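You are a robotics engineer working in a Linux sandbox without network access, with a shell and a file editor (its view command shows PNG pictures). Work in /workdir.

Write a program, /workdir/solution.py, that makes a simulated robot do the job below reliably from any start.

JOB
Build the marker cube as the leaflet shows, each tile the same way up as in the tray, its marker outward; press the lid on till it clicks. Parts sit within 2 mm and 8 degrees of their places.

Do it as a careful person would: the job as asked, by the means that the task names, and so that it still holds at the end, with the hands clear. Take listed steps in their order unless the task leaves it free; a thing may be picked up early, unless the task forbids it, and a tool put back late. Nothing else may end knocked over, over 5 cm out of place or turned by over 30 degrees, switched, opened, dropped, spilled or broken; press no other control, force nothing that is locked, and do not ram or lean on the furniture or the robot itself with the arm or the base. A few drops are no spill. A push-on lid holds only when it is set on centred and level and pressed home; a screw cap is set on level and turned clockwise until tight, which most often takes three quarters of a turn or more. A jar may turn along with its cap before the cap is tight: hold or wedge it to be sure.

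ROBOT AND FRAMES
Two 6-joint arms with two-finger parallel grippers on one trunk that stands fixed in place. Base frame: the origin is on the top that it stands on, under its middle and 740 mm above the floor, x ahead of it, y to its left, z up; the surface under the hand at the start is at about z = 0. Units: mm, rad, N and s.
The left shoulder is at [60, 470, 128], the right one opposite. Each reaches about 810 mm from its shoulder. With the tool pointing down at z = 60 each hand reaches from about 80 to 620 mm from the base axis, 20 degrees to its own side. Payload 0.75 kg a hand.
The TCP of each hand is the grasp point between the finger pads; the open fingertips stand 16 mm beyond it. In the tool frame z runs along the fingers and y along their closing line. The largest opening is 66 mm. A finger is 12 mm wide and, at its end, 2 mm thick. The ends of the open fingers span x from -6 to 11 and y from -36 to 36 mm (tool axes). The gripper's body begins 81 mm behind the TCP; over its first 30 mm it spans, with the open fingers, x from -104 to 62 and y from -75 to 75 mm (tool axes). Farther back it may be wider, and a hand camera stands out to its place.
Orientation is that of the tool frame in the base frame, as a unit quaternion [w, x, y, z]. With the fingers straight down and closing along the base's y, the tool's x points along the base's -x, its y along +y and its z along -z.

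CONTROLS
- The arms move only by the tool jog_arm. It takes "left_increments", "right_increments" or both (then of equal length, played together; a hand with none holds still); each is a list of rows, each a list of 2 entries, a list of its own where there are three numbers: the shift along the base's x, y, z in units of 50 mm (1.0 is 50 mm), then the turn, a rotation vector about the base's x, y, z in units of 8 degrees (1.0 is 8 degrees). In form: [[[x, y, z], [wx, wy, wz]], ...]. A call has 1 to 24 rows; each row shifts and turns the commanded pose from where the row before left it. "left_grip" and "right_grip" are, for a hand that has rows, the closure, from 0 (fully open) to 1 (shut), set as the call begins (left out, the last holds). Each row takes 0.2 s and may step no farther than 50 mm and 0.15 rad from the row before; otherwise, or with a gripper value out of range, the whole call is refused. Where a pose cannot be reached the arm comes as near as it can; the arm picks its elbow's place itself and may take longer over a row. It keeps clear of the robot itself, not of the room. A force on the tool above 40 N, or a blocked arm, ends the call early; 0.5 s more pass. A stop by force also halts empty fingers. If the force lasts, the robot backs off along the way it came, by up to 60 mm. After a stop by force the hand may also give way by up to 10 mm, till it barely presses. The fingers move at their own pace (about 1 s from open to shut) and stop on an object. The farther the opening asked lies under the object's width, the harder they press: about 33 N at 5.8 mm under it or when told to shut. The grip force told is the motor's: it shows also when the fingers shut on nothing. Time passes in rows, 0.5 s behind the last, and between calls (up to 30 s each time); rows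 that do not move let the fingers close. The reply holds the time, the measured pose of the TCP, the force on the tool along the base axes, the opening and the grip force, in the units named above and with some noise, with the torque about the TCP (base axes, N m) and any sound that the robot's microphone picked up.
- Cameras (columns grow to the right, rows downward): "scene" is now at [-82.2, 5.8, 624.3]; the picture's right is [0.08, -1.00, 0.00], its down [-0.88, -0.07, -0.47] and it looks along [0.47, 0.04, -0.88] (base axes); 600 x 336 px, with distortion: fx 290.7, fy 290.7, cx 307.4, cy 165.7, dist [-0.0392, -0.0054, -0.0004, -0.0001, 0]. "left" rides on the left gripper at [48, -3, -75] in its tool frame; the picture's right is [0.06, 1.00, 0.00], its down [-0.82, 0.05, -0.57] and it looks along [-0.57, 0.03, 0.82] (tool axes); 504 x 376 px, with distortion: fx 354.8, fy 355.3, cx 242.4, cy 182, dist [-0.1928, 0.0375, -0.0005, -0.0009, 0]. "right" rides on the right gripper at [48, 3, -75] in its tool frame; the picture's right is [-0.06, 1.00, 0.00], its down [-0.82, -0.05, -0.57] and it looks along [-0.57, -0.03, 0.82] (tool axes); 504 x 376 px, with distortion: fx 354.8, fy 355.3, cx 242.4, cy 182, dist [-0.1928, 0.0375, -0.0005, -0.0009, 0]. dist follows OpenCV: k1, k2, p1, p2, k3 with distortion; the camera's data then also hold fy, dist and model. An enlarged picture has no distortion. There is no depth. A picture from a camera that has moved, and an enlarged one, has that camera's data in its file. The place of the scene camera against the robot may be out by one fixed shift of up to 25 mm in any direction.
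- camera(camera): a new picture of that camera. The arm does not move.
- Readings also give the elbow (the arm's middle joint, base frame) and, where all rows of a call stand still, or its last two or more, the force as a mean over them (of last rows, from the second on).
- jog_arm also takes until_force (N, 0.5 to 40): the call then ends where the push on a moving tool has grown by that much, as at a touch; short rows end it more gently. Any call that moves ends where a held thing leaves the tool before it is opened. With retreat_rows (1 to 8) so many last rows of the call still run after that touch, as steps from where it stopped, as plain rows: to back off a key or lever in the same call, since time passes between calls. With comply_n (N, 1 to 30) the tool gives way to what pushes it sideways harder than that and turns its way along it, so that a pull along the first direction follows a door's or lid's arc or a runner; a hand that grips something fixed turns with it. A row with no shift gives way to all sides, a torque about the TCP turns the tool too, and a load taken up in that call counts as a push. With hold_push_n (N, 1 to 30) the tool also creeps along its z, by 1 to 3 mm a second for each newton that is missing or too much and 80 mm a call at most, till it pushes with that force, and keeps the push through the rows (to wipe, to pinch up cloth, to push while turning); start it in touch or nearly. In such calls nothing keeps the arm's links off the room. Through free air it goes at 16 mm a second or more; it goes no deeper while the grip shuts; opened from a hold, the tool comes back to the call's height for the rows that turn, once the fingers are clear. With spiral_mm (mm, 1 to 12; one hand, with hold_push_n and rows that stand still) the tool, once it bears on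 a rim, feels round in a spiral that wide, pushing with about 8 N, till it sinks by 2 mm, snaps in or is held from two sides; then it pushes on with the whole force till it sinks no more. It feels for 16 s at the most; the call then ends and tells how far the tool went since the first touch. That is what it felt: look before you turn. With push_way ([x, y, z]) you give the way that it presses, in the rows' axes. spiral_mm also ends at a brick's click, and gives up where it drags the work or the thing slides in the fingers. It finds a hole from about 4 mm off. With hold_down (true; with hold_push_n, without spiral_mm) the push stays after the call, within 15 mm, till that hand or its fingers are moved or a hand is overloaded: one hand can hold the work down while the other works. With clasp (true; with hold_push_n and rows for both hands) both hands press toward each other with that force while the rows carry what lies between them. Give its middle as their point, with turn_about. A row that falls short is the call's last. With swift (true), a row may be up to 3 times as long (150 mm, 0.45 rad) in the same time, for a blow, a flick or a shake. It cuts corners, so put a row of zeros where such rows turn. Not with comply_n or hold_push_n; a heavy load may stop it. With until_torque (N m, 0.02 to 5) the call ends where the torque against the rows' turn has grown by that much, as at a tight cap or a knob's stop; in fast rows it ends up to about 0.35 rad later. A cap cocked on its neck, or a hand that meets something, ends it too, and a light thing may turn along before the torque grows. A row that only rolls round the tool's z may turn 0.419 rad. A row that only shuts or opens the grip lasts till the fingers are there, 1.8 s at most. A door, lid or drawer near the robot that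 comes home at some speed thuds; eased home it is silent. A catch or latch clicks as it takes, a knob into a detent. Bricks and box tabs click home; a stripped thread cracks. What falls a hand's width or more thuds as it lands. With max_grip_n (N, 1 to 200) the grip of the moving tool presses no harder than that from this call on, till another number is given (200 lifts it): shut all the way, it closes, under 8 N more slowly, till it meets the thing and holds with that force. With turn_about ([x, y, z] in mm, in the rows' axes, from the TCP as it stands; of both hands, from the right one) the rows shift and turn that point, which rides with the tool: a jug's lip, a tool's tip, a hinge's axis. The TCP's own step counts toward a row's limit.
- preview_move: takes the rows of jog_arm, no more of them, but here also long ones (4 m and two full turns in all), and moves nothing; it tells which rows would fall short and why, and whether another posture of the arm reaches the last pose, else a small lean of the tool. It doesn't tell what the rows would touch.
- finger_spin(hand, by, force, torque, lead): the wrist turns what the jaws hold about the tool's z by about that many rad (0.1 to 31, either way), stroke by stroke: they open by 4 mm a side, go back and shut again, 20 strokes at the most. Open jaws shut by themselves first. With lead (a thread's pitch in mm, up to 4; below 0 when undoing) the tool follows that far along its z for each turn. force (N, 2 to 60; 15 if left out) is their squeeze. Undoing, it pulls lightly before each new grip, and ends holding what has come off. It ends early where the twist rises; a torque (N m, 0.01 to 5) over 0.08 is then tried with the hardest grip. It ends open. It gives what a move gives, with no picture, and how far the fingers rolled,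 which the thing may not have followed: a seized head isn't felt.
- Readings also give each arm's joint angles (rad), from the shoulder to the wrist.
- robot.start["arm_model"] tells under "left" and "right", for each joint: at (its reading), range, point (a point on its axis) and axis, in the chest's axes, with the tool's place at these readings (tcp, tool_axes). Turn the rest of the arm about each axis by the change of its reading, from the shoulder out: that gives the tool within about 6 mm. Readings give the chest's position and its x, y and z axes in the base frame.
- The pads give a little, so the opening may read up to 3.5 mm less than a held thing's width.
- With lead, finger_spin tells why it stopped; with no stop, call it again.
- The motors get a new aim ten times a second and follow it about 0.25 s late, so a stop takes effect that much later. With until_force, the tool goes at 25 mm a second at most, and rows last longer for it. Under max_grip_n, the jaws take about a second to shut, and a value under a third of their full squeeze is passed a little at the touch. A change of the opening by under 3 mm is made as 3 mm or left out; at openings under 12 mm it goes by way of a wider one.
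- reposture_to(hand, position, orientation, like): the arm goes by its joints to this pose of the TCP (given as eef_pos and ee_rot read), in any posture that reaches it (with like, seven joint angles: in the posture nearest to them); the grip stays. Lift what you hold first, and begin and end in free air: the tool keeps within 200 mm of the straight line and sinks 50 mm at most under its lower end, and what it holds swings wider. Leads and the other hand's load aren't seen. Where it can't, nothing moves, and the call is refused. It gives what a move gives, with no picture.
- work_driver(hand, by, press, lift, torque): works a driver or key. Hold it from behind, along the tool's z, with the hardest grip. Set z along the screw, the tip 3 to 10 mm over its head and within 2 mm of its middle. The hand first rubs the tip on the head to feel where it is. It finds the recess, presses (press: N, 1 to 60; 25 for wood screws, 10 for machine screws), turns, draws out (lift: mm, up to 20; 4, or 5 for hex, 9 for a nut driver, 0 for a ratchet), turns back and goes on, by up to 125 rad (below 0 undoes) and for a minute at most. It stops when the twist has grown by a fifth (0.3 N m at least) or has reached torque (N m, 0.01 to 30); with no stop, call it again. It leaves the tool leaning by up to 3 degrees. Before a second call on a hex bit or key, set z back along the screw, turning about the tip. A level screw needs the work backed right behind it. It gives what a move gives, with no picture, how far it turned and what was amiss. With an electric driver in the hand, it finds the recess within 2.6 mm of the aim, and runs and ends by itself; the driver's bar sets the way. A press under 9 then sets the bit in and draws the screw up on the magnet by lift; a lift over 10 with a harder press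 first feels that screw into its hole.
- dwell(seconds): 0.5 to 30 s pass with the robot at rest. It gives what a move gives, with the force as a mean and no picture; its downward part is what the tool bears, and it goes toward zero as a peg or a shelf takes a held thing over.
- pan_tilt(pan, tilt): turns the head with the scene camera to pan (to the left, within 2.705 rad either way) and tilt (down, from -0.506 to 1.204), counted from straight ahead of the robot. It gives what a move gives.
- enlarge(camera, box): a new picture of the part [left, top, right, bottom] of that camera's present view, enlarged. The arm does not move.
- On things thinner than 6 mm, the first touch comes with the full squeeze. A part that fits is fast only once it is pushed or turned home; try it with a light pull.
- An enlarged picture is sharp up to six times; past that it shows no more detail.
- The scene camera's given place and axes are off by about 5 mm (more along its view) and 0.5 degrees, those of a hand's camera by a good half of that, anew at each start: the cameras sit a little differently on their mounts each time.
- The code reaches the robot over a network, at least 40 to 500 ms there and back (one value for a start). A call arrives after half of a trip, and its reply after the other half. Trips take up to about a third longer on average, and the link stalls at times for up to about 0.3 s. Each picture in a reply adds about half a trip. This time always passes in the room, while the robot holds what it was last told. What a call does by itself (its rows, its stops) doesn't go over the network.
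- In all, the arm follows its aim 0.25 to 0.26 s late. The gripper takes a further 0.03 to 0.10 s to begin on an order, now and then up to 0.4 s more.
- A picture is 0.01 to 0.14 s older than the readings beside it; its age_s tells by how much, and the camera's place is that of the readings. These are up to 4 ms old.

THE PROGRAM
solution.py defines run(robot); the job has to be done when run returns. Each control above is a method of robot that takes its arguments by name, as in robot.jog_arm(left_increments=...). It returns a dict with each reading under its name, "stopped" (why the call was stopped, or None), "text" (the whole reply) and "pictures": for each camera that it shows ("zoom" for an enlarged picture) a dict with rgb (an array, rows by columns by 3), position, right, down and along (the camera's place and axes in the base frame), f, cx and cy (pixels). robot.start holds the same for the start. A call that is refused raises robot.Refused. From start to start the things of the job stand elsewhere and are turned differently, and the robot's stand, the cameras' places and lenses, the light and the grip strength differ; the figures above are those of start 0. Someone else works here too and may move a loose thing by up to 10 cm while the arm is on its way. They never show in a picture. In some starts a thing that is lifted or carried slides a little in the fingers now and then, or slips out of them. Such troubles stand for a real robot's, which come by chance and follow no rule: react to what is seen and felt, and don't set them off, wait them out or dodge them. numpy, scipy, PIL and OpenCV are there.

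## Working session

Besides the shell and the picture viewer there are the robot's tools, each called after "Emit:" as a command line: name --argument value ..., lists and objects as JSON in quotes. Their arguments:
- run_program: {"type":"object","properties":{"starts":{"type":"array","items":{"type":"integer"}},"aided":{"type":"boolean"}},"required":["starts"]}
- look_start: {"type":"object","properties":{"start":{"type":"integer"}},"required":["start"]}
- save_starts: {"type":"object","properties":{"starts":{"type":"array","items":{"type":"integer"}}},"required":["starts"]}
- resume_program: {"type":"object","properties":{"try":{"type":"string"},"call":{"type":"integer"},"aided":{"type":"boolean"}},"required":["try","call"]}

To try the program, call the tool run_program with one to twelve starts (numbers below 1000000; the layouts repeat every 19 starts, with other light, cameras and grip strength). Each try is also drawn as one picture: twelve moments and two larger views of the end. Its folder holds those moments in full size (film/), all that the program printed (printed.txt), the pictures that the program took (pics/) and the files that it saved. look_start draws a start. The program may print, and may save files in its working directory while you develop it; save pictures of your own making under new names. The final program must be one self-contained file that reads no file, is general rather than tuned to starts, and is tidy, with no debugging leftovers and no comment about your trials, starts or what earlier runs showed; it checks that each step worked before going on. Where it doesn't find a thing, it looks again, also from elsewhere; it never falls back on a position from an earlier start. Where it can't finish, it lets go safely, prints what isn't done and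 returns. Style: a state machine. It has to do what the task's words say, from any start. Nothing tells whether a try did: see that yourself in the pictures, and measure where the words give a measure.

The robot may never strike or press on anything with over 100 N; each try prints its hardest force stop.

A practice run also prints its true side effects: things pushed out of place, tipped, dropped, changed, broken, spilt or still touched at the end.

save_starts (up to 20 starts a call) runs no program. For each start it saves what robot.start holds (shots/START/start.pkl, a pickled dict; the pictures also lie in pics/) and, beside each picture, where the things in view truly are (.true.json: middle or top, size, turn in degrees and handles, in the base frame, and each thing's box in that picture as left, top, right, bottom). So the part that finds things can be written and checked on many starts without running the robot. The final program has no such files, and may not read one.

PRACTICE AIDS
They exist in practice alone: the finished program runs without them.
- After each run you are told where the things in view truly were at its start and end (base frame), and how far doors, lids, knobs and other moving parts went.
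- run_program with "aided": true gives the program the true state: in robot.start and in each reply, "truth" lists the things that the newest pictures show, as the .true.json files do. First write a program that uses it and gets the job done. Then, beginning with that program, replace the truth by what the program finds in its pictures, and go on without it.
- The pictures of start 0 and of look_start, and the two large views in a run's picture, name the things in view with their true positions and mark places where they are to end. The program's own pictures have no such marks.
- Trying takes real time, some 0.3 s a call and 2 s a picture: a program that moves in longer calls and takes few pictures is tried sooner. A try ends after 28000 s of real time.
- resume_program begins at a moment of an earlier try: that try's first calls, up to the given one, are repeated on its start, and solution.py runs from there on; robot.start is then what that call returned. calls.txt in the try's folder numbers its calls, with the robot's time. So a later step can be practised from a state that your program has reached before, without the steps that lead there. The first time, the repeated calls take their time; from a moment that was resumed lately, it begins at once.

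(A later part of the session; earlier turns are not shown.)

```bash
cd /workdir; cat src/00_head.py src/10_geom.py src/20_shapes.py src/25_vision.py
```

```text
"""Builds the marker cube: three rings onto the pin, four tiles into the frame, the lid on top.

Lengths are in mm and poses are 4x4 matrices in the base frame, as the arm's motors read it.
The motors misjudge where a hand truly is, so every grasp and every fit is aimed with that hand's
own camera, which sees the fingers, the held part and the frame in one picture.
"""
import enum
import functools
import itertools

import cv2
import numpy as np
from scipy.spatial import ConvexHull
from scipy.spatial.transform import Rotation


# ---------------------------------------------------------------------------------------------
# Poses
# ---------------------------------------------------------------------------------------------

def pose(R=None, p=(0, 0, 0)):
    T = np.eye(4)
    T[:3, 3] = p
    if R is not None:
        T[:3, :3] = R
    return T


def shift(x=0, y=0, z=0):
    return pose(None, (x, y, z))


def rotation(vector):
    return cv2.Rodrigues(np.array(vector, float))[0]


def rotation_vector(R):
    return Rotation.from_matrix(R[:3, :3]).as_rotvec()


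def turn(axis, degrees):
    return pose(rotation(np.radians(degrees) * np.eye(3)["xyz".index(axis)]))


def about(point, T):
    """The motion T, carried out about a point instead of the origin."""
    return shift(*point) @ T @ shift(*-np.asarray(point, float))


def inverse(T):
    return pose(T[:3, :3].T, -T[:3, :3].T @ T[:3, 3])


def apply(T, points):
    return np.asarray(points, float) @ T[:3, :3].T + T[:3, 3]


def unit(v):
    return v / np.maximum(np.linalg.norm(v, axis=-1, keepdims=True), 1e-9)


def nearest_rotation(columns):
    u, _, v = np.linalg.svd(np.array(columns, float).T)
    return u @ v


def angle_between(a, b):
    return np.degrees(np.arccos(np.clip(unit(np.asarray(a, float)) @ unit(np.asarray(b, float)), -1, 1)))


def swing(a, b):
    """The smallest rotation that takes direction a to direction b."""
    return pose(rotation(unit(np.cross(a, b)) * np.radians(angle_between(a, b))))


def yaw_of(T):
    return np.degrees(np.arctan2(T[1, 0], T[0, 0]))


UP = np.array([0.0, 0.0, 1.0])
DOWN = pose(np.diag([-1.0, 1.0, -1.0]))


# ---------------------------------------------------------------------------------------------
# Shapes. Each gives the edges that can be seen from an eye, and convex solids that hide others.
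# An edge sample is a row: point, tangent, outward direction, colour step (zeros if unknown).
# ---------------------------------------------------------------------------------------------

BRIGHT = np.ones(3) / np.sqrt(3)
NO_STEP = np.zeros(3)


def box_corners(low, high):
    return np.array(list(itertools.product(*zip(low, high))), float)


def solid(corners):
    return np.unique(ConvexHull(corners).equations.round(5), axis=0)


def hidden(points, eye, solids, margin):
    """Which points lie in or behind one of the solids, grown by the margin."""
    result = np.zeros(len(points), bool)
    for planes in solids:
        height = points @ planes[:, :3].T + planes[:, 3] - margin
        rate = (eye - points) @ planes[:, :3].T
        crossing = -height / np.where(abs(rate) < 1e-9, 1e-9, rate)
        enter = np.where(rate <= -1e-9, crossing, 0).max(axis=1)
        leave = np.where(rate > -1e-9, crossing, 1).min(axis=1)
        result |= np.maximum(enter, 0) < np.minimum(leave, 1)
    return result


def samples(points, tangent, outward=NO_STEP, step=NO_STEP):
    return np.hstack([np.broadcast_to(part, np.shape(points)) for part in (points, tangent, outward, step)])


def segment(a, b, spacing, outward=NO_STEP, step=NO_STEP):
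    a, b = np.array(a, float), np.array(b, float)
    count = max(1, round(np.linalg.norm(b - a) / spacing))
    return samples(a + ((np.arange(count) + 0.5) / count)[:, None] * (b - a), unit(b - a), outward, step)


def moved(rows, T):
    return np.hstack([apply(T, rows[:, :3]), rows[:, 3:6] @ T[:3, :3].T, rows[:, 6:9] @ T[:3, :3].T, rows[:, 9:]])


def rounded_edges(rows, radius, colour_key, eye):
    """Edges between two faces, whose normals stand in a row's last six columns."""
    first, second = rows[:, 6:9], rows[:, 9:]
    core = rows[:, :3] - radius * (first + second)
    a, b = (((eye - core) * normal).sum(axis=1, keepdims=True) for normal in (first, second))
    outward = unit(abs(b) * first + abs(a) * second)
    outline = samples(core + radius * outward, rows[:, 3:6], outward, colour_key)[(a * b < 0)[:, 0]]
    crease = samples(core + radius * unit(first + second), rows[:, 3:6])[((a > 0) & (b > 0))[:, 0]]
    return outline, crease


class Ring:
    """A ring with its origin at the middle of its underside."""
    RADIUS, BORE = 13.0, 3.4

    def __init__(self, height, colour_key):
        self.height, self.key = height, unit(np.array(colour_key, float))
        self.centre = np.array([0, 0, height / 2])
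        angles = np.arange(48) * np.pi / 24
        radial = np.c_[np.cos(angles), np.sin(angles), np.zeros(48)]
        tangent = np.cross(UP, radial)
        self.rims = np.vstack([samples(radial * self.RADIUS + z * UP, tangent, radial, side * UP)
                               for z, side in ((0, -1), (height, 1))])
        self.bores = [samples(radial[::3] * self.BORE + z * UP, tangent[::3]) for z in (0.7, height - 0.7)]
        self.corners = self.rims[::2, :3]
        self.solids = [solid(self.corners)]

    def edges(self, eye):
        rows = list(rounded_edges(self.rims, 0.4, self.key, eye))
        facing = unit(eye - self.centre)[2]
        if abs(facing) > 0.35:
            rows.append(self.bores[int(facing > 0)])
        distance = np.hypot(*eye[:2])
        if distance > 2 * self.RADIUS:
            for sign in (-1, 1):
                angle = np.arctan2(eye[1], eye[0]) + sign * np.arccos(self.RADIUS / distance)
                radial = np.array([np.cos(angle), np.sin(angle), 0])
                foot = radial * self.RADIUS
                rows.append(segment(foot + UP, foot + (self.height - 1) * UP, 2, radial, self.key))
        return np.vstack(rows)


class Plate:
    """A rounded slab with a marker of 9 by 9 cells; face is the marker's pose (x right, y up, z out)."""

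    def __init__(self, low, high, rounding, colour_key, face, cell, border):
        self.rounding, self.key = rounding, unit(np.array(colour_key, float))
        self.face, self.cell = face, cell
        self.corners = box_corners(low, high)
        self.centre = self.corners.mean(axis=0)
        self.solids = [solid(self.corners)]
        rims = []
        for a, b in itertools.combinations(self.corners, 2):
            if np.count_nonzero(a != b) == 1:
                normals = [np.sign(a - self.centre) * axis for axis in np.eye(3)[a == b]]
                rims.append(segment(a + unit(b - a) * rounding, b - unit(b - a) * rounding, 1.6, *normals))
        self.rims = np.vstack(rims)
        self.marker = np.vstack([
            moved(segment((-half + 1, half, 0), (half - 1, half, 0), 2.0, (0, 1, 0), step), face @ turn("z", angle))
            for half, step in ((3.5 * cell + border, BRIGHT), (3.5 * cell, -BRIGHT)) for angle in (0, 90, 180, 270)])

    def faces(self, eye):
        return unit(apply(inverse(self.face), eye))[2] > 0.12

    def edges(self, eye):
        outline = rounded_edges(self.rims, self.rounding, self.key, eye)[0]
        return np.vstack([outline, self.marker]) if self.faces(eye) else outline

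    def cells(self):
        """The middles of the marker's cells, row by row from the top."""
        row, column = np.divmod(np.arange(81), 9)
        return apply(self.face, np.c_[column - 4, 4 - row, np.zeros(81)] * self.cell)


class Frame:
    """The cube's frame: a base, a pin and four slotted posts. Its origin is the middle of its foot."""
    HALF, HEIGHT, BASE, PIN_TOP, SLOT = 28.0, 50.0, 6.0, 41.5, 24.2

    def __init__(self):
        half, top, lip, root, inner, outer = self.HALF, self.HEIGHT, 17.2, 20.2, 21.7, 26.5
        section = [(half, half), (lip, half), (lip, outer), (root, outer), (root, inner), (lip, inner),
                   (lip, lip), (inner, lip), (inner, root), (outer, root), (outer, lip), (half, lip)]
        quarter = np.vstack(
            [segment((*section[i - 1], top), (*section[i], top), 1.6) for i in range(12)]
            + [segment((*section[i], self.BASE + 2), (*section[i], top - 2), 5) for i in (0, 1, 5, 6, 7, 11)]
            + [segment((-26, half, 0), (26, half, 0), 3), segment((-16, half, self.BASE), (16, half, self.BASE), 3)])
        blocks = [((root, root), (half, half)), ((lip, outer), (half, half)),
                  ((outer, lip), (half, half)), ((lip, lip), (inner, inner))]
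        turns = [turn("z", 90 * k) for k in range(4)]
        self.rows = np.vstack([moved(quarter, T) for T in turns])
        self.solids = [solid(apply(T, box_corners((*low, 0), (*high, top)))) for T in turns for low, high in blocks]
        self.solids += [solid(box_corners((-half, -half, 0), (half, half, self.BASE))),
                        solid(box_corners((-3, -3, 0), (3, 3, self.PIN_TOP)))]
        self.corners = box_corners((-half, -half, 0), (half, half, top))
        self.centre = self.corners.mean(axis=0)

    def edges(self, eye):
        return self.rows[~hidden(self.rows[:, :3], eye, self.solids, -0.03)]


class Fingers:
    """Both fingers at some opening, in the tool frame."""
    TIP = np.array([3.55, 0.0, 16.4])    # midway between the ends of the fingers

    def __init__(self, opening):
        self.centre = self.TIP
        near, far, outer = (8.63, -0.07, 16.4), (-1.5, -0.07, 16.4), (8.63, 1.0, 16.4)
        lines = [(near, far, 1.2, (0, -1, 0)), (far, (-14.1, 3.39, -18.6), 2.0, (0, -1, 0)),
                 (outer, (14.86, 13.25, -13.6), 2.0, (1, 0, 0))]
        blade = np.array([near, far, outer, (-1.5, 1.0, 16.4), *box_corners((-23.5, 6, -45), (21.5, 26, -45))])
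        knuckle = box_corners((-24, 1, -66), (24, 75, -36))
        rows, self.solids = [], []
        for side in (-1, 1):
            T = shift(y=side * opening / 2) @ pose(np.diag([1, side, 1]))
            rows += [moved(segment(*line, -BRIGHT)[1:], T) for line in lines]
            self.solids += [solid(apply(T, blade)), solid(apply(T, knuckle))]
        self.rows = np.vstack(rows)

    def edges(self, eye):
        return self.rows


class Block:
    """A convex thing that is only in the way."""

    def __init__(self, corners):
        self.solids = [solid(corners)]


@functools.cache
def gripper_skin(opening):
    """Points on the fingers and on the gripper's body, in the tool frame."""
    tip = np.array(list(itertools.product((-1.5, 3.5, 8.6), (0, 1.5), [16.4])))
    root = np.array(list(itertools.product((-23.5, -1, 21.5), (6, 26), [-45])))
    blade = np.vstack(np.linspace(tip, root, 11)) + [0, opening / 2, 0]
    rail = itertools.product((-30, 0, 30), np.linspace(-75, 75, 11), (-62, -111))
    bracket = itertools.product(np.linspace(-104, 62, 12), (-30, 0, 30), (-81, -111))
    camera = itertools.product((35, 50, 66), (-22, 0, 22), [-68])
    return np.vstack([blade, blade * [1, -1, 1], *rail, *bracket, *camera])


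def clearance(points, obstacles):
    """How far the points stay outside the obstacles, which are (shape, pose) pairs."""
    return min((apply(inverse(T), points) @ planes[:, :3].T + planes[:, 3]).max(axis=1).min()
               for shape, T in obstacles for planes in shape.solids)


# ---------------------------------------------------------------------------------------------
# Pictures
# ---------------------------------------------------------------------------------------------

class View:
    """One picture with its camera. Blockers are (shape, pose) pairs that hide parts of it."""

    def __init__(self, picture, camera=None, blockers=()):
        self.rgb = picture["rgb"]
        self.size = np.array(self.rgb.shape[1::-1])
        axes = nearest_rotation([picture["right"], picture["down"], picture["along"]])
        self.pose = pose(axes, picture["position"]) if camera is None else camera
        self.eye = self.pose[:3, 3]
        self.focal = np.array([picture["f"], picture.get("fy", picture["f"])], float)
        self.middle = np.array([picture["cx"], picture["cy"]], float)
        self.distortion = np.array(picture.get("dist", np.zeros(5)), float)
        self.blockers = list(blockers)
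        self.gradients = {}

    def project(self, points):
        local = (np.asarray(points, float) - self.eye) @ self.pose[:3, :3]
        x, y = np.moveaxis(local[..., :2] / np.maximum(local[..., 2:], 1e-3), -1, 0)
        k1, k2, p1, p2, _ = self.distortion
        r2 = np.minimum(x * x + y * y, 2.0)
        gain = 1 + k1 * r2 + k2 * r2 * r2
        return np.stack([x * gain + 2 * p1 * x * y + p2 * (r2 + 2 * x * x),
                         y * gain + p1 * (r2 + 2 * y * y) + 2 * p2 * x * y], -1) * self.focal + self.middle

    def ray(self, pixel):
        pixels = (np.asarray(pixel, float).reshape(-1, 1, 2) - self.middle) / self.focal
        xy = cv2.undistortPointsIter(pixels, np.eye(3), self.distortion, None, None, (3, 20, 1e-8))[:, 0]
        return unit(np.c_[xy, np.ones(len(xy))] @ self.pose[:3, :3].T).reshape(*np.shape(pixel)[:-1], 3)

    def at_height(self, pixel, z):
        ray = self.ray(pixel)
        return self.eye + ray * (z - self.eye[2]) / np.minimum(ray[..., 2:], -1e-3)

    def scale(self, point):
        """Pixels to the millimetre at a point."""
        return self.focal[0] / np.linalg.norm(point - self.eye)

    def sees(self, points, blockers=(), margin=0.7):
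        pixels = self.project(points)
        clear = ((pixels > 2) & (pixels < self.size - 3)).all(axis=1)
        for shape, T in self.blockers + list(blockers):
            clear &= ~hidden(apply(inverse(T), points), apply(inverse(T), self.eye), shape.solids, margin)
        return clear

    def colours(self, points):
        pixels = self.project(points).astype(np.float32)[None]
        return cv2.remap(self.rgb, pixels[..., 0], pixels[..., 1], cv2.INTER_LINEAR)[0]

    def gradient(self, blur):
        if blur not in self.gradients:
            image = cv2.GaussianBlur(self.rgb.astype(np.float32) * (blur * 1.25 / 16), (0, 0), blur)
            self.gradients[blur] = [cv2.Sobel(image, -1, dx, 1 - dx, ksize=1) for dx in (1, 0)]
        return self.gradients[blur]

    def edges(self, shape, T, blockers=()):
        """The shape's edge samples in this picture: rows, pixels and outward normals."""
        rows = shape.edges(apply(inverse(T), self.eye))
        world = moved(rows, T)
        pixels = self.project(world[:, :3])
        along, outward = (self.project(world[:, :3] + 0.1 * world[:, i:i + 3]) - pixels for i in (3, 6))
        normals = unit(along[:, ::-1] * [-1, 1])
        normals[(normals * outward).sum(axis=1) < 0] *= -1
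        keep = np.linalg.norm(along, axis=1) > 0.02 * self.scale(T[:3, 3])
        keep &= self.sees(world[:, :3], blockers)
        return rows[keep], pixels[keep], normals[keep]

    def nearest_edges(self, pixels, normals, steps, reach):
        """How far along each normal the picture has a matching edge, and how strong that is (0 to 1)."""
        offsets = np.arange(-np.ceil(reach), np.ceil(reach) + 0.01, 0.5)
        probe = (pixels[:, None] + offsets[None, :, None] * normals[:, None]).astype(np.float32)
        gx, gy = (cv2.remap(g, probe[..., 0], probe[..., 1], cv2.INTER_CUBIC)
                  for g in self.gradient(1.0 if reach < 7 else 1.5))
        nx, ny = normals[:, 0, None, None], normals[:, 1, None, None]
        across, along = gx * nx + gy * ny, gy * nx - gx * ny
        known = steps.any(axis=1)[:, None]
        strength = np.where(known, -(across * steps[:, None]).sum(axis=2), np.linalg.norm(across, axis=2))
        slant = np.where(known, abs((along * steps[:, None]).sum(axis=2)), np.linalg.norm(along, axis=2))
        middle = strength[:, 1:-1]
        peak = (middle >= strength[:, :-2]) & (middle > strength[:, 2:]) & (middle > np.maximum(0.35, 1.5 * slant[:, 1:-1]))
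        score = peak * np.minimum(middle, 2.0) * np.exp(-0.5 * (offsets[1:-1] / (0.6 * reach)) ** 2)
        best, found = score.argmax(axis=1) + 1, score.max(axis=1) > 0
        before, top, after = (strength[np.arange(len(best)), best + i] for i in (-1, 0, 1))
        offset = offsets[best] + 0.25 * (before - after) / np.minimum(before - 2 * top + after, -1e-9)
        return found * offset, found * np.minimum(top / 2, 1)


def fit(view, shape, guess, spread, reach, blockers=()):
    """Refines a pose on the picture's edges, starting up to reach (mm) off.

    The spread (mm, degrees) says how far the guess may be wrong. Returns the pose and the share of
    the shape's edge samples that lie on an edge of the picture.
    """
    prior = np.diag(1 / np.r_[np.broadcast_to(spread[0], 3), np.radians(np.broadcast_to(spread[1], 3))] ** 2)
    scale = view.scale(apply(guess, shape.centre))
    close = max(1.0, 0.2 * scale)
    T = guess
    for span in np.geomspace(max(reach * scale, 2 * close), 2 * close, 6):
        rows, pixels, normals = view.edges(shape, T, blockers)
        if len(rows) < 15:
            return guess, 0.0
        offsets, strengths = view.nearest_edges(pixels, normals, rows[:, 9:], span)
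        targets = pixels + offsets[:, None] * normals
        arms = rows[:, :3] - shape.centre
        for round_ in range(4):
            pixels = view.project(apply(T, rows[:, :3]))
            misses = ((targets - pixels) * normals).sum(axis=1)
            slope = np.stack([((view.project(apply(T, rows[:, :3] + 1e-3 * axis)) - pixels) * normals).sum(axis=1)
                              for axis in np.eye(3)], axis=1) * 1e3
            jacobian = np.hstack([slope, np.cross(arms, slope)])
            width = max(0.7 * close, 0.6 * span / (1 + round_))
            weights = strengths / (1 + (misses / width) ** 2) ** 2 / width ** 2
            back = about(-shape.centre, inverse(T) @ guess)
            step = np.linalg.solve(jacobian.T @ (jacobian * weights[:, None]) + prior,
                                   jacobian.T @ (weights * misses) + prior @ np.r_[back[:3, 3], rotation_vector(back)])
            T = T @ about(shape.centre, pose(rotation(step[3:]), step[:3]))
    return T, float(((strengths > 0) & (abs(misses) < close)).mean())


def slide(view, T, point, pixels):
    """The pose swung about the camera, so that a point of it moves by so many pixels."""
    at = view.project(apply(T, point))
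    return about(view.eye, swing(view.ray(at), view.ray(at + pixels))) @ T


def search(view, shape, guesses, reach, blockers=()):
    """Slides each guess over the picture by up to reach (mm) till it lies best on edges; the best come first."""
    scale = view.scale(apply(guesses[0], shape.centre))
    shrink = min(1.0, 1.8 / scale)
    reach = int(reach * scale * shrink) + 1
    image = cv2.resize(view.rgb.astype(np.float32), None, fx=shrink, fy=shrink, interpolation=cv2.INTER_AREA)
    gx, gy = (cv2.Sobel(cv2.GaussianBlur(image, (0, 0), 1.0), -1, dx, 1 - dx, ksize=1) for dx in (1, 0))

    @functools.cache
    def response(direction, step):
        c, s = np.cos(direction * np.pi / 12), np.sin(direction * np.pi / 12)
        across, along = gx * c + gy * s, gy * c - gx * s
        if any(step):
            margin = -across @ step - abs(along @ step)
        else:
            margin = np.linalg.norm(across, axis=2) - np.linalg.norm(along, axis=2)
        return np.pad(np.tanh(np.maximum(margin, 0) / 14), reach + 1, constant_values=0.15)

    found = []
    for T in guesses:
        rows, pixels, normals = view.edges(shape, T, blockers)
        directions = np.round(np.arctan2(normals[:, 1], normals[:, 0]) * 12 / np.pi).astype(int)
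        directions %= np.where(rows[:, 9:].any(axis=1), 24, 12)
        votes = np.zeros((2 * reach + 1, 2 * reach + 1))
        for (u, v), direction, step in zip(((pixels + 0.5) * shrink).astype(int) + 1, directions, rows[:, 9:]):
            votes += response(direction, tuple(step))[v:v + 2 * reach + 1, u:u + 2 * reach + 1]
        row, column = np.unravel_index(votes.argmax(), votes.shape)
        slid = slide(view, T, shape.centre, (np.array([column, row]) - reach) / shrink)
        found.append((votes[row, column] / (len(pixels) + 20), shift(*apply(slid, shape.centre) - apply(T, shape.centre)) @ T))
    return [T for _, T in sorted(found, key=lambda item: -item[0])]


def track(view, shape, guess, reach, degrees, blockers=(), axis=UP):
    """Finds a shape within reach (mm) of a guess, turned by some degrees, most likely about the axis.

    Returns its pose and the quality of the fit.
    """
    sight = unit(apply(guess, shape.centre) - view.eye)
    depths = np.arange(-int(min(reach, 15) / 4), int(min(reach, 15) / 4) + 1) * 4
    angles = np.radians(np.arange(-int(degrees / 4), int(degrees / 4) + 1) * 4)
    guesses = [shift(*sight * depth) @ about(apply(guess, shape.centre), pose(rotation(angle * axis))) @ guess
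               for depth in depths for angle in angles]
    fits = []
    for T in search(view, shape, guesses, reach, blockers)[:4]:
        T = fit(view, shape, T, (4, min(degrees, 4)), 1.6, blockers)[0]
        fits.append(fit(view, shape, T, (4, min(degrees, 4)), 0.7, blockers))
        if fits[-1][1] > 0.85:
            break
    return max(fits, key=lambda item: item[1])


class Colour:
    """A range of hues (degrees) with a least saturation."""

    def __init__(self, hue, tolerance, saturation):
        self.hue, self.tolerance, self.saturation = hue, tolerance, saturation

    def matches(self, rgb, strictness=1):
        hsv = cv2.cvtColor(rgb.reshape(1, -1, 3).astype(np.float32) / 255, cv2.COLOR_RGB2HSV).reshape(rgb.shape)
        off = abs((hsv[..., 0] - self.hue + 180) % 360 - 180)
        return (off * strictness < self.tolerance) & (hsv[..., 1] > self.saturation) & (hsv[..., 2] > 0.1)


def patches(mask, least_area):
    """The convex outlines of the connected patches of a mask."""
    mask = cv2.morphologyEx(mask.astype(np.uint8), cv2.MORPH_CLOSE, np.ones((3, 3), np.uint8))
    contours = cv2.findContours(mask, cv2.RETR_EXTERNAL, cv2.CHAIN_APPROX_SIMPLE)[0]
    hulls = [cv2.convexHull(contour).astype(np.float32) for contour in contours]
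    return [hull for hull in hulls if cv2.contourArea(hull) > least_area]


def centroid(hull):
    moments = cv2.moments(hull)
    return np.array([moments["m10"], moments["m01"]]) / max(moments["m00"], 1e-6)


def lay_on_patch(view, corners, T, patch):
    """Moves a pose level over the table till its outline covers a patch; returns it and the overlap."""
    def outline():
        return cv2.convexHull(view.project(apply(T, corners)).astype(np.float32))

    height = apply(T, corners)[:, 2].mean()
    target = view.at_height(centroid(patch), height)
    T = shift(*(target - apply(T, corners).mean(axis=0))) @ T
    T = shift(*(target - view.at_height(centroid(outline()), height))) @ T
    common = cv2.intersectConvexConvex(outline(), patch)[0]
    return T, common / (cv2.contourArea(outline()) + cv2.contourArea(patch) - common)


def read_marker(view, plate, T):
    """The marker's 5 by 5 cells (True where white), or None where the picture shows no marker."""
    cells = plate.cells()
    if not plate.faces(apply(inverse(T), view.eye)):
        return None
    shades = view.colours(apply(T, cells)).min(axis=1).reshape(9, 9).astype(float)
    ring = np.maximum(*abs(np.mgrid[-4:5, -4:5]))
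    seen = view.sees(apply(T, cells)).reshape(9, 9)
    if not seen[ring <= 2].all():
        return None
    white, black = np.percentile(shades[(ring == 4) & seen], 60), np.median(shades[(ring == 3) & seen])
    bright = shades > 0.45 * white + 0.55 * black
    if white < 1.6 * black + 15 or bright[(ring == 3) & seen].mean() > 0.15:
        return None
    return bright[2:7, 2:7]
```

```bash
cd /workdir; cat src/30_arm.py src/35_parts.py
```

```text
# ---------------------------------------------------------------------------------------------
# Arms
# ---------------------------------------------------------------------------------------------

JOINTS = [0, 1, 3, 4, 5, 6]
JOINT_PLAY = np.array([2.5, 15.0, 6.5, 3.0, 3.5, 2.5]) / 1000    # half the dead band of each joint
FULL_OPENING = 66.0


class Setback(Exception):
    """A step did not work out; the text says how."""


class Link:
    """The line to the robot. It keeps the newest readings."""

    def __init__(self, robot):
        self.robot = robot
        self.readings = robot.start

    def call(self, control, **arguments):
        reply = getattr(self.robot, control)(**arguments)
        if "left_eef_pos" in reply:
            self.readings = reply
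        return reply


class Chain:
    """The kinematics of one arm."""

    def __init__(self, model, chest):
        self.zero = np.array(model["at"])[JOINTS]
        self.limits = np.array(model["range"])[JOINTS]
        self.points = np.array(model["point"])[JOINTS] + chest
        self.axes = unit(np.array(model["axis"])[JOINTS])
        self.tool = pose(nearest_rotation(model["tool_axes"]), np.array(model["tcp"]) + chest)

    def forward(self, q, point=(0, 0, 0)):
        """The tool's pose, and the Jacobian of a point on the tool."""
        R, p = np.eye(3), np.zeros(3)
        axes, pivots = np.empty((6, 3)), np.empty((6, 3))
        for i in range(6):
            axes[i], pivots[i] = R @ self.axes[i], R @ self.points[i] + p
            R = R @ rotation(self.axes[i] * (q[i] - self.zero[i]))
            p = pivots[i] - R @ self.points[i]
        T = pose(R, p) @ self.tool
        return T, np.hstack([np.cross(axes, apply(T, point) - pivots), axes]).T

    def solve(self, goal, seed):
        """The joint angles near the seed that reach the goal, or None."""
        q = np.array(seed, float)
        for _ in range(40):
            T, jacobian = self.forward(q)
            error = np.r_[goal[:3, 3] - T[:3, 3], rotation_vector(goal @ inverse(T))]
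            step = np.linalg.lstsq(jacobian, error, rcond=None)[0]
            q += step * min(1.0, 0.4 / max(abs(step).max(), 1e-9))
            if abs(step).max() < 1e-5:
                return q
        return None

    def posture(self, goal):
        """The elbow-up joint angles for a pose, or None where a joint would pass its limit."""
        offset = goal[:2, 3] - self.points[0, :2]
        start = self.tool[:2, 3] - self.points[0, :2]
        swivel = np.arctan2(start[0] * offset[1] - start[1] * offset[0], start @ offset)
        seed = np.array([self.zero[0] + swivel * self.axes[0, 2], 0.2, 1.7, 0.0, 1.3, 0.0])
        T = self.forward(seed)[0]
        seed[5] = np.sign(self.forward(seed)[1][3:, 5] @ T[:3, 2]) * rotation_vector(
            inverse(T) @ swing(goal[:3, 2], T[:3, 2]) @ goal)[2]
        q = self.solve(goal, seed)
        if q is None:
            return None
        q[5] = (q[5] + np.pi) % (2 * np.pi) - np.pi
        return q if self.slack(q) > 0.03 else None

    def slack(self, q):
        return min((q - self.limits[:, 0]).min(), (self.limits[:, 1] - q).min())


class Arm:
    """Moves one arm. Its joints stick and sag, so each is commanded somewhat beyond its goal."""

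    def __init__(self, link, side):
        self.link, self.side = link, side
        self.chain = Chain(link.readings["arm_model"][side], np.array(link.readings["chest position"]))
        self.bias = np.array([1.0, -12.0, -2.0, 0.0, -2.0, 1.0]) / 1000
        self.heading = np.zeros(6)
        self.misreading = np.zeros(6)
        self.rebase()

    def read(self, name):
        return self.link.readings[f"{self.side}_{name}"]

    @property
    def read_pose(self):
        w, x, y, z = self.read("ee_rot")
        return pose(Rotation.from_quat([x, y, z, w]).as_matrix(), self.read("eef_pos"))

    @property
    def joints(self):
        """Taken from the tool's pose, which reads more finely than the joints do."""
        coarse = np.array(self.read("joint angles"))[JOINTS]
        fine = self.chain.solve(self.read_pose, coarse)
        return (coarse if fine is None else fine) + self.misreading

    @property
    def tool(self):
        return self.chain.forward(self.joints)[0]

    @property
    def opening(self):
        return self.read("gripper_width")

    def rebase(self):
        self.command = self.joints
        self.commanded_pose = self.read_pose

    def level(self, T):
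        """Corrects the wrist's readings so that a thing seen at T stands upright. Returns its new pose."""
        before, jacobian = self.chain.forward(self.joints)
        step = np.linalg.solve(jacobian[3:, 3:], rotation_vector(swing(T[:3, 2], UP)))
        self.misreading[3:] += step
        self.command[3:] += step
        return self.tool @ inverse(before) @ T

    def rows(self, commands):
        """The jog rows that lead through these joint commands, and the pose they end at."""
        rows, last = [], self.commanded_pose
        for command in commands:
            T = self.chain.forward(command - self.misreading)[0]
            parts = int(max(np.linalg.norm(row_between(last, T), axis=1) / [0.98, 1.06])) + 1
            rows += [row_between(last, T, parts)] * parts
            last = T
        return rows, last

    def send(self, commands, rest=0, **options):
        """Plays joint commands."""
        rows, self.commanded_pose = self.rows(commands)
        self.command = commands[-1].copy()
        rows += [[[0, 0, 0], [0, 0, 0]]] * rest
        for first in range(0, len(rows), 24):
            reply = self.link.call("jog_arm", **{f"{self.side}_increments": rows[first:first + 24]}, **options)
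            if reply["stopped"] or any("out of reach" in key for key in reply):
                self.rebase()
                raise Setback(reply["stopped"] or "a pose was out of reach")

    def line(self, start, goal, pace):
        """Joint angles along a straight, eased move; the wrist turns the way that its limits allow."""
        end = self.chain.posture(goal)
        if end is None:
            return None
        origin, jacobian = self.chain.forward(start)
        spin = sum((end - start)[i] * np.sign(jacobian[5, i]) for i in (0, 5))
        tip = rotation_vector(pose(rotation(-spin * UP)) @ goal @ inverse(origin))
        move = goal[:3, 3] - origin[:3, 3]
        length = max(np.linalg.norm(move) / pace, (abs(spin) + np.linalg.norm(tip)) / 0.135)
        count = int(length) + 1 + 2 * (length > 1.5)
        speeds = np.minimum(np.minimum(np.arange(count), np.arange(count)[::-1]) * 0.35 + 0.3, 1)
        path = [start]
        for t in np.cumsum(speeds) / speeds.sum():
            R = rotation(t * spin * UP) @ rotation(t * tip) @ origin[:3, :3]
            q = self.chain.solve(pose(R, origin[:3, 3] + t * move), path[-1])
            if q is None or self.chain.slack(q) < min(0.02, self.chain.slack(start) - 0.01):
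                return None
            path.append(q)
        return path[1:]

    def legs(self, goals, pace):
        """One line of joint angles for each goal, or None."""
        legs = [[self.joints]]
        for goal in goals:
            legs.append(self.line(legs[-1][-1], goal, pace))
            if legs[-1] is None:
                return None
        return legs[1:]

    def can_travel(self, *goals):
        """Asks the robot whether the arm would stay clear of its body on the way through the goals."""
        legs = self.legs(goals, 60)
        if legs is None:
            return False
        rows, last = [], self.commanded_pose
        for leg in legs:
            for q in leg[::-1][::8][::-1]:
                T = self.chain.forward(q - self.misreading)[0]
                rows.append(row_between(last, T))
                last = T
        return "fall short" not in self.link.call("preview_move", **{f"{self.side}_increments": rows[:24]})["text"]

    def travel(self, *goals, pace=35.0, onward=False, **options):
        """Goes through the goals in straight lines, and learns from where it ends.

        Onward, it keeps the trim that the joints have now.
        """
        legs = self.legs(goals, pace)
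        if legs is None:
            raise Setback("a pose was beyond the joints' limits")
        commands = []
        first = last = self.joints
        bias = self.command - first - JOINT_PLAY * self.heading if onward else self.bias
        for q in itertools.chain(*legs):
            self.heading = np.where(abs(q - last) > 0.001, np.sign(q - last), self.heading)
            commands.append(q + bias + JOINT_PLAY * self.heading)
            last = q
        self.send(commands, rest=1, **options)
        if not onward:
            self.bias += (abs(last - first) > 0.02) * np.clip(0.6 * (last - self.joints), -0.01, 0.01)

    def synchronise(self, goal):
        """Makes the commanded pose a known one, by naming it outright."""
        x, y, z, w = Rotation.from_matrix(goal[:3, :3]).as_quat()
        self.link.call("reposture_to", hand=self.side, position=list(goal[:3, 3]), orientation=[w, x, y, z])
        self.commanded_pose, self.command = goal, self.chain.solve(goal, self.joints)

    def nudge(self, step, rows=1):
        """Turns some joints by small angles; the others are eased back from the edge of their play."""
        heading = np.sign(step)
        start = self.command + JOINT_PLAY * (heading - self.heading) * np.where(heading, 1, 0.6)
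        self.heading = np.where(heading, heading, 0.4 * self.heading)
        self.send(np.linspace(start + step / rows, start + step, rows), rest=1)

    def settle(self, goal, point, across=1.0, gap=0.0, degrees=1.5, tries=6):
        """Trims the pose until a stroke of the shoulder alone, by about the gap, takes a point to its goal."""
        tolerance = np.array([across, across, max(1.2, gap - 1.5), *np.radians([degrees, degrees, degrees / 2])])
        for _ in range(tries):
            tool, jacobian = self.chain.forward(self.joints, point)
            shear = np.eye(6)
            shear[:2, 2] = -jacobian[:2, 1] / jacobian[2, 1]
            miss = shear @ np.r_[apply(goal, point) - apply(tool, point), rotation_vector(goal @ inverse(tool))]
            miss = (miss + gap * np.eye(6)[2]) / tolerance
            level, square = np.linalg.norm(miss[3:5]) < 1, abs(miss[5]) < 1
            if np.linalg.norm(miss[:2]) < 1 and abs(miss[2]) < 1 and level and square:
                return
            joints = [0, 1, 2] + [3, 4] * (not level) + [5] * (not square or not level)
            self.nudge(0.8 * fewest_joints(shear @ jacobian / tolerance[:, None], miss, joints))

    def stroke(self, goal, point):
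        """Lowers a point to its goal's height by the shoulder alone, which adds no scatter sideways."""
        tool, jacobian = self.chain.forward(self.joints, point)
        self.nudge(np.eye(6)[1] * (apply(goal, point) - apply(tool, point))[2] / jacobian[2, 1], rows=3)

    def grip(self, opening, **options):
        self.send([self.command], **self.closure(opening), **options)

    def closure(self, opening):
        return {f"{self.side}_grip": float(np.clip(1 - opening / FULL_OPENING, 0, 1))}


def row_between(start, end, parts=1):
    move, twist = end[:3, 3] - start[:3, 3], rotation_vector(end @ inverse(start))
    return [list(move / parts / 50), list(np.degrees(twist) / parts / 8)]


def fewest_joints(jacobian, error, joints):
    """A joint step that removes a scaled error; every joint that moves adds scatter, so few do."""
    best, best_cost = None, np.inf
    for count in range(1, len(joints) + 1):
        for chosen in map(list, itertools.combinations(joints, count)):
            step = np.zeros(6)
            step[chosen] = np.linalg.lstsq(jacobian[:, chosen], error, rcond=None)[0]
            cost = np.sum((error - jacobian @ step) ** 2) + 0.25 * count
            if cost < best_cost:
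                best, best_cost = step, cost
    return best


class Hand(Arm):
    """An arm with its camera."""

    def __init__(self, link, side):
        super().__init__(link, side)
        self.lens = link.readings["pictures"][side]
        self.mount = inverse(self.read_pose) @ View(self.lens).pose
        self.offset = None    # from where the head sees a thing to where this hand finds it

    def calibrate(self, picture):
        """Finds how the camera truly sits on the hand, from where it sees the open fingers."""
        view, fingers = View(picture, self.mount), Fingers(self.opening)
        seen, quality = fit(view, fingers, search(view, fingers, [np.eye(4)], 9)[0], (3, 0.1), 1.0)
        if quality > 0.8:
            self.mount = inverse(seen) @ self.mount
        return quality > 0.8

    def look(self, points=None):
        """A new picture, enlarged round the points if there are any."""
        tool = self.tool
        if points is None:
            picture = self.link.call("camera", camera=self.side)["pictures"][self.side]
        else:
            wide = View(self.lens, tool @ self.mount)
            box = box_round(wide.project(points), wide.size, 22, 0.3)
            picture = self.link.call("enlarge", camera=self.side, box=box)["pictures"]["zoom"]
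        return View(picture, tool @ self.mount, [(Fingers(self.opening), tool)])


class Head:
    """The scene camera."""

    def __init__(self, link):
        self.link, self.aim, self.wide = link, None, None

    def turn_to(self, pan, tilt):
        if self.aim != (pan, tilt):
            self.link.call("pan_tilt", pan=pan, tilt=tilt)
            self.aim, self.wide = (pan, tilt), View(self.link.call("camera", camera="scene")["pictures"]["scene"])

    def look(self, points):
        box = box_round(self.wide.project(points), self.wide.size, 6, 0.17)
        return View(self.link.call("enlarge", camera="scene", box=box)["pictures"]["zoom"])


def box_round(pixels, size, margin, least):
    """A box of the picture's own shape round some pixels, inside the picture."""
    low, high = pixels.min(axis=0) - margin, pixels.max(axis=0) + margin
    extent = size * np.clip(((high - low) / size).max(), least, 0.95)
    corner = np.clip((low + high - extent) / 2, 0, size - extent)
    return [int(v) for v in (*corner, *(corner + extent))]


# ---------------------------------------------------------------------------------------------
# The parts. A place is a part's pose in the frame, whose -y side is the front of the cube.
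# A grasp is the tool's pose in the part.
# ---------------------------------------------------------------------------------------------

FRAME = Frame()
MAT = Colour(175, 28, 0.17)
HOLDER = Block(box_corners((-23, -5, 0), (23, 5, 7)))
TABLE = Block(box_corners((-2000, -2000, -500), (2000, 2000, 0)))
LID_MARKER = np.array([[0, 1, 1, 1, 0],    # seen from above, with the front at the bottom
                       [1, 0, 0, 0, 1],
                       [0, 0, 1, 0, 1],
                       [1, 1, 0, 1, 1],
                       [0, 1, 0, 0, 0]], bool)


def fingertips_at(point, yaw=0, pitch=0):
    """The tool's pose with its fingertips at a point, from above or pitched about the closing line."""
    return shift(*point) @ turn("z", yaw) @ turn("y", pitch) @ DOWN @ shift(*-Fingers.TIP)


class Part:
    """What the parts share. Entry is the height of a part's origin where it first meets the frame."""

    def __init__(self, name, colour, shape, place):
        self.name, self.colour, self.shape, self.place = name, colour, shape, place

    def places(self, grasp):
        return [self.place]

    def outline(self, T):
        """The corners that span what can be seen of the part where it rests."""
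        return self.shape.corners

    def covers(self, T):
        return []

    def shows_colour(self, view, points):
        points = points[view.sees(points)]
        return self.colour.matches(view.colours(points)).mean() if len(points) else 0.0


class RingPart(Part):
    WIDTH, SQUEEZE, ENTRY, PLAY = 26, 18, Frame.PIN_TOP, 0.8

    def __init__(self, name, colour, colour_key, height, level):
        super().__init__(name, colour, Ring(height, colour_key), shift(z=level))

    def attitudes(self):
        return [shift(z=2)]

    def grasps(self):
        return [(fingertips_at((0, 0, 2.5), yaw), 0) for yaw in range(0, 360, 15)]

    def places(self, grasp):
        """The fingers have to pass between the posts."""
        closing = np.degrees(np.arctan2(grasp[1, 1], grasp[0, 1]))
        return [self.place @ turn("z", yaw - closing) for yaw in (0, 90, 180, 270)]

    def identify(self, view, T):
        return T

    def release_height(self, grasp):
        return max(26, self.place[2, 3] + 2)


class TilePart(Part):
    WIDTH, SQUEEZE, ENTRY, PLAY = 39, 25, Frame.HEIGHT, 0.5

    def __init__(self, name, colour, colour_key, side):
        shape = Plate((-19.5, -2, 0), (19.5, 2, 44), 1.2, colour_key, shift(0, -2.28, 22.5) @ turn("x", 90), 2.96, 2.6)
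        super().__init__(name, colour, shape, turn("z", 90 * side) @ shift(0, -Frame.SLOT, Frame.BASE))

    def attitudes(self):
        return [shift(z=4) @ turn("z", yaw) for yaw in range(0, 360, 10)]

    def outline(self, T):
        return box_corners((-19.5, -2, 7 * T[2, 2]), (19.5, 2, 44))

    def covers(self, T):
        return [(HOLDER, T)] if T[2, 2] > 0.9 else []

    def grasps(self):
        """By the side edges, best with the camera before the marker."""
        return [(fingertips_at((0, 0, 35), 90), 0), (fingertips_at((0, 0, 35), -90), 3)]

    def identify(self, view, T):
        """Accepts the pose if the side that it turns to the camera is plain or marked as it should be."""
        marked = apply(inverse(T), view.eye)[1] < 0
        middle = self.shape.cells() * [0.8, 1 if marked else -1, 1]
        return T if (self.shows_colour(view, apply(T, middle)) < 0.6) == marked else None

    def release_height(self, grasp):
        return max(self.place[2, 3], Frame.HEIGHT + 2 - apply(grasp, gripper_skin(self.WIDTH))[:, 2].min())


class LidPart(Part):
    WIDTH, SQUEEZE, ENTRY, PLAY = 56, 25, Frame.HEIGHT + 7.5, 0.5

    def __init__(self, name, colour, colour_key):
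        shape = Plate((-28, -28, 0), (28, 28, 6), 1.2, colour_key, shift(z=6.2), 4.34, 3.9)
        super().__init__(name, colour, shape, shift(z=Frame.HEIGHT))

    def attitudes(self):
        return [shift(z=10) @ turn("z", yaw) for yaw in range(0, 90, 6)]

    def grasps(self):
        """Off the middle, so that the camera looks past the lid onto the frame."""
        return [(turn("z", yaw) @ fingertips_at((-13, 0, z)), cost)
                for yaw in (0, 90, 180, 270) for z, cost in ((-2, 0), (1.5, 1))]

    def identify(self, view, T):
        for yaw in (0, 90, 180, 270):
            cells = read_marker(view, self.shape, T @ turn("z", yaw))
            if cells is not None and np.count_nonzero(cells != LID_MARKER) <= 2:
                return T @ turn("z", yaw)
        return None

    def release_height(self, grasp):
        return self.place[2, 3]


def leaflet_steps():
    """The parts in the leaflet's order, each with its colour and its step in RGB against the surroundings."""
    return [RingPart("brass ballast", Colour(39, 12, 0.5), (1, 0.5, -1.5), height=14, level=6),
            RingPart("rubber damper", Colour(10, 10, 0.5), (1, -1, 0), height=9, level=20),
            RingPart("motion sensor", Colour(268, 26, 0.25), (0.3, -1, 0.7), height=10, level=29),
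            TilePart("red tile", Colour(4, 12, 0.5), (1, -1, 0), side=0),
            TilePart("green tile", Colour(125, 27, 0.3), (-0.5, 1, -0.7), side=1),
            TilePart("yellow tile", Colour(44, 11, 0.5), (0.5, 0.5, -1), side=2),
            TilePart("orange tile", Colour(22, 9, 0.5), (1, -0.3, -0.7), side=3),
            LidPart("lid", Colour(221, 15, 0.4), (-1, -0.3, 1.3))]


# ---------------------------------------------------------------------------------------------
# Finding things
# ---------------------------------------------------------------------------------------------

def beyond_mat(view):
    """The pixels above the mat's first appearance in their column: the leaflet and the raised arms."""
    mat = MAT.matches(view.rgb).astype(np.uint8)
    return np.cumsum(cv2.morphologyEx(mat, cv2.MORPH_OPEN, np.ones((5, 3), np.uint8)), axis=0) == 0


def find_leaflet(view):
    """The leaflet as an obstacle that leans away from the robot."""
    sheets = patches(beyond_mat(view) & (view.rgb.min(axis=2) > 0.7 * np.median(view.rgb.max(axis=2))), 500)
    if not sheets:
        return []
    foot = view.at_height(max(sheets, key=cv2.contourArea)[:, 0], 0)
    return [(Block(np.vstack([foot, foot + [170, 0, 260]])), np.eye(4))]


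def covered_by(view, points):
    mask = np.zeros(view.rgb.shape[:2], np.uint8)
    outline = cv2.convexHull(view.project(points).clip(-5000, 5000).astype(np.int32))
    return cv2.fillConvexPoly(mask, outline, 1) > 0


def dark_spots(view, area, count):
    """Where the picture is darkest over about the frame's size, as points at half its height."""
    shade = view.rgb.max(axis=2).astype(np.float32)
    darkness = np.clip(1.5 - 2 * shade / np.median(shade), 0, 1) * area
    size = 56 * view.scale(view.at_height(view.size / 2, 25))
    darkness = cv2.GaussianBlur(darkness, (0, 0), 0.3 * size)
    spots = []
    while len(spots) < count and darkness.max() > 0.1:
        pixel = cv2.minMaxLoc(darkness)[3]
        spots.append(view.at_height(pixel, 25))
        cv2.circle(darkness, pixel, int(0.8 * size), 0, -1)
    return spots


def best_frame(view, guesses, reach, contents, blockers=()):
    """The frame's pose and quality, from several guesses. Contents are (shape, place) pairs."""
    def in_the_way(T):
        return [(shape, T @ place) for shape, place in contents] + list(blockers)

    T = search(view, FRAME, guesses, reach, blockers)[0]
    return track(view, FRAME, T, 8, 4, in_the_way(T))


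def sightings(view, part, attitudes, area=True):
    """Poses that explain the patches of a part's colour, as (score, pose), the best first."""
    mask = part.colour.matches(view.rgb) & area
    found = []
    for patch in patches(mask, 60 * view.scale(view.at_height(view.size / 2, 0)) ** 2):
        inside = cv2.fillConvexPoly(np.zeros(mask.shape, np.uint8), patch.astype(np.int32), 1) > 0
        purity = part.colour.matches(view.rgb[inside & mask], strictness=2).mean()
        for attitude in attitudes:
            T, overlap = lay_on_patch(view, part.outline(attitude), attitude, patch)
            found.append((overlap + 0.15 * (purity - 1), T))
    return sorted(found, key=lambda item: -item[0])


def recognise(view, part, attitudes, near, within):
    """The pose of a part that rests near a point, or None."""
    best, best_quality = None, 0.55
    close = [(score, T) for score, T in sightings(view, part, attitudes)
             if score > 0.45 and np.linalg.norm((apply(T, part.shape.centre) - near)[:2]) < within]
    for score, guess in close[:5]:
        T, quality = track(view, part.shape, guess, 8, 6, part.covers(guess))
        T = part.identify(view, T)
        if T is not None and quality * score ** 0.25 > best_quality:
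            best, best_quality = T, quality * score ** 0.25
    return best


def clutter(view, tool, part, T):
    """How strong the picture's edges are where the open fingers will come down, from 0 to 1."""
    reach = np.arange(part.WIDTH / 2 + 2.5, finger_gap(part) / 2 + 6)
    points = apply(tool, list(itertools.product(np.arange(-4, 12), np.r_[reach, -reach], (8, 12, 16))))
    points = points[view.sees(points, [(part.shape, T)], 2.0)]
    if len(points) < 50:
        return 0.5
    pixels = view.project(points).astype(int)
    strength = np.hypot(*(np.linalg.norm(g[pixels[:, 1], pixels[:, 0]], axis=1) for g in view.gradient(1.5)))
    return float(np.clip(np.percentile(strength, 95) / np.median(view.rgb) * 60 - 0.3, 0, 1))


def finger_gap(part):
    return min(part.WIDTH + 14, FULL_OPENING)
```

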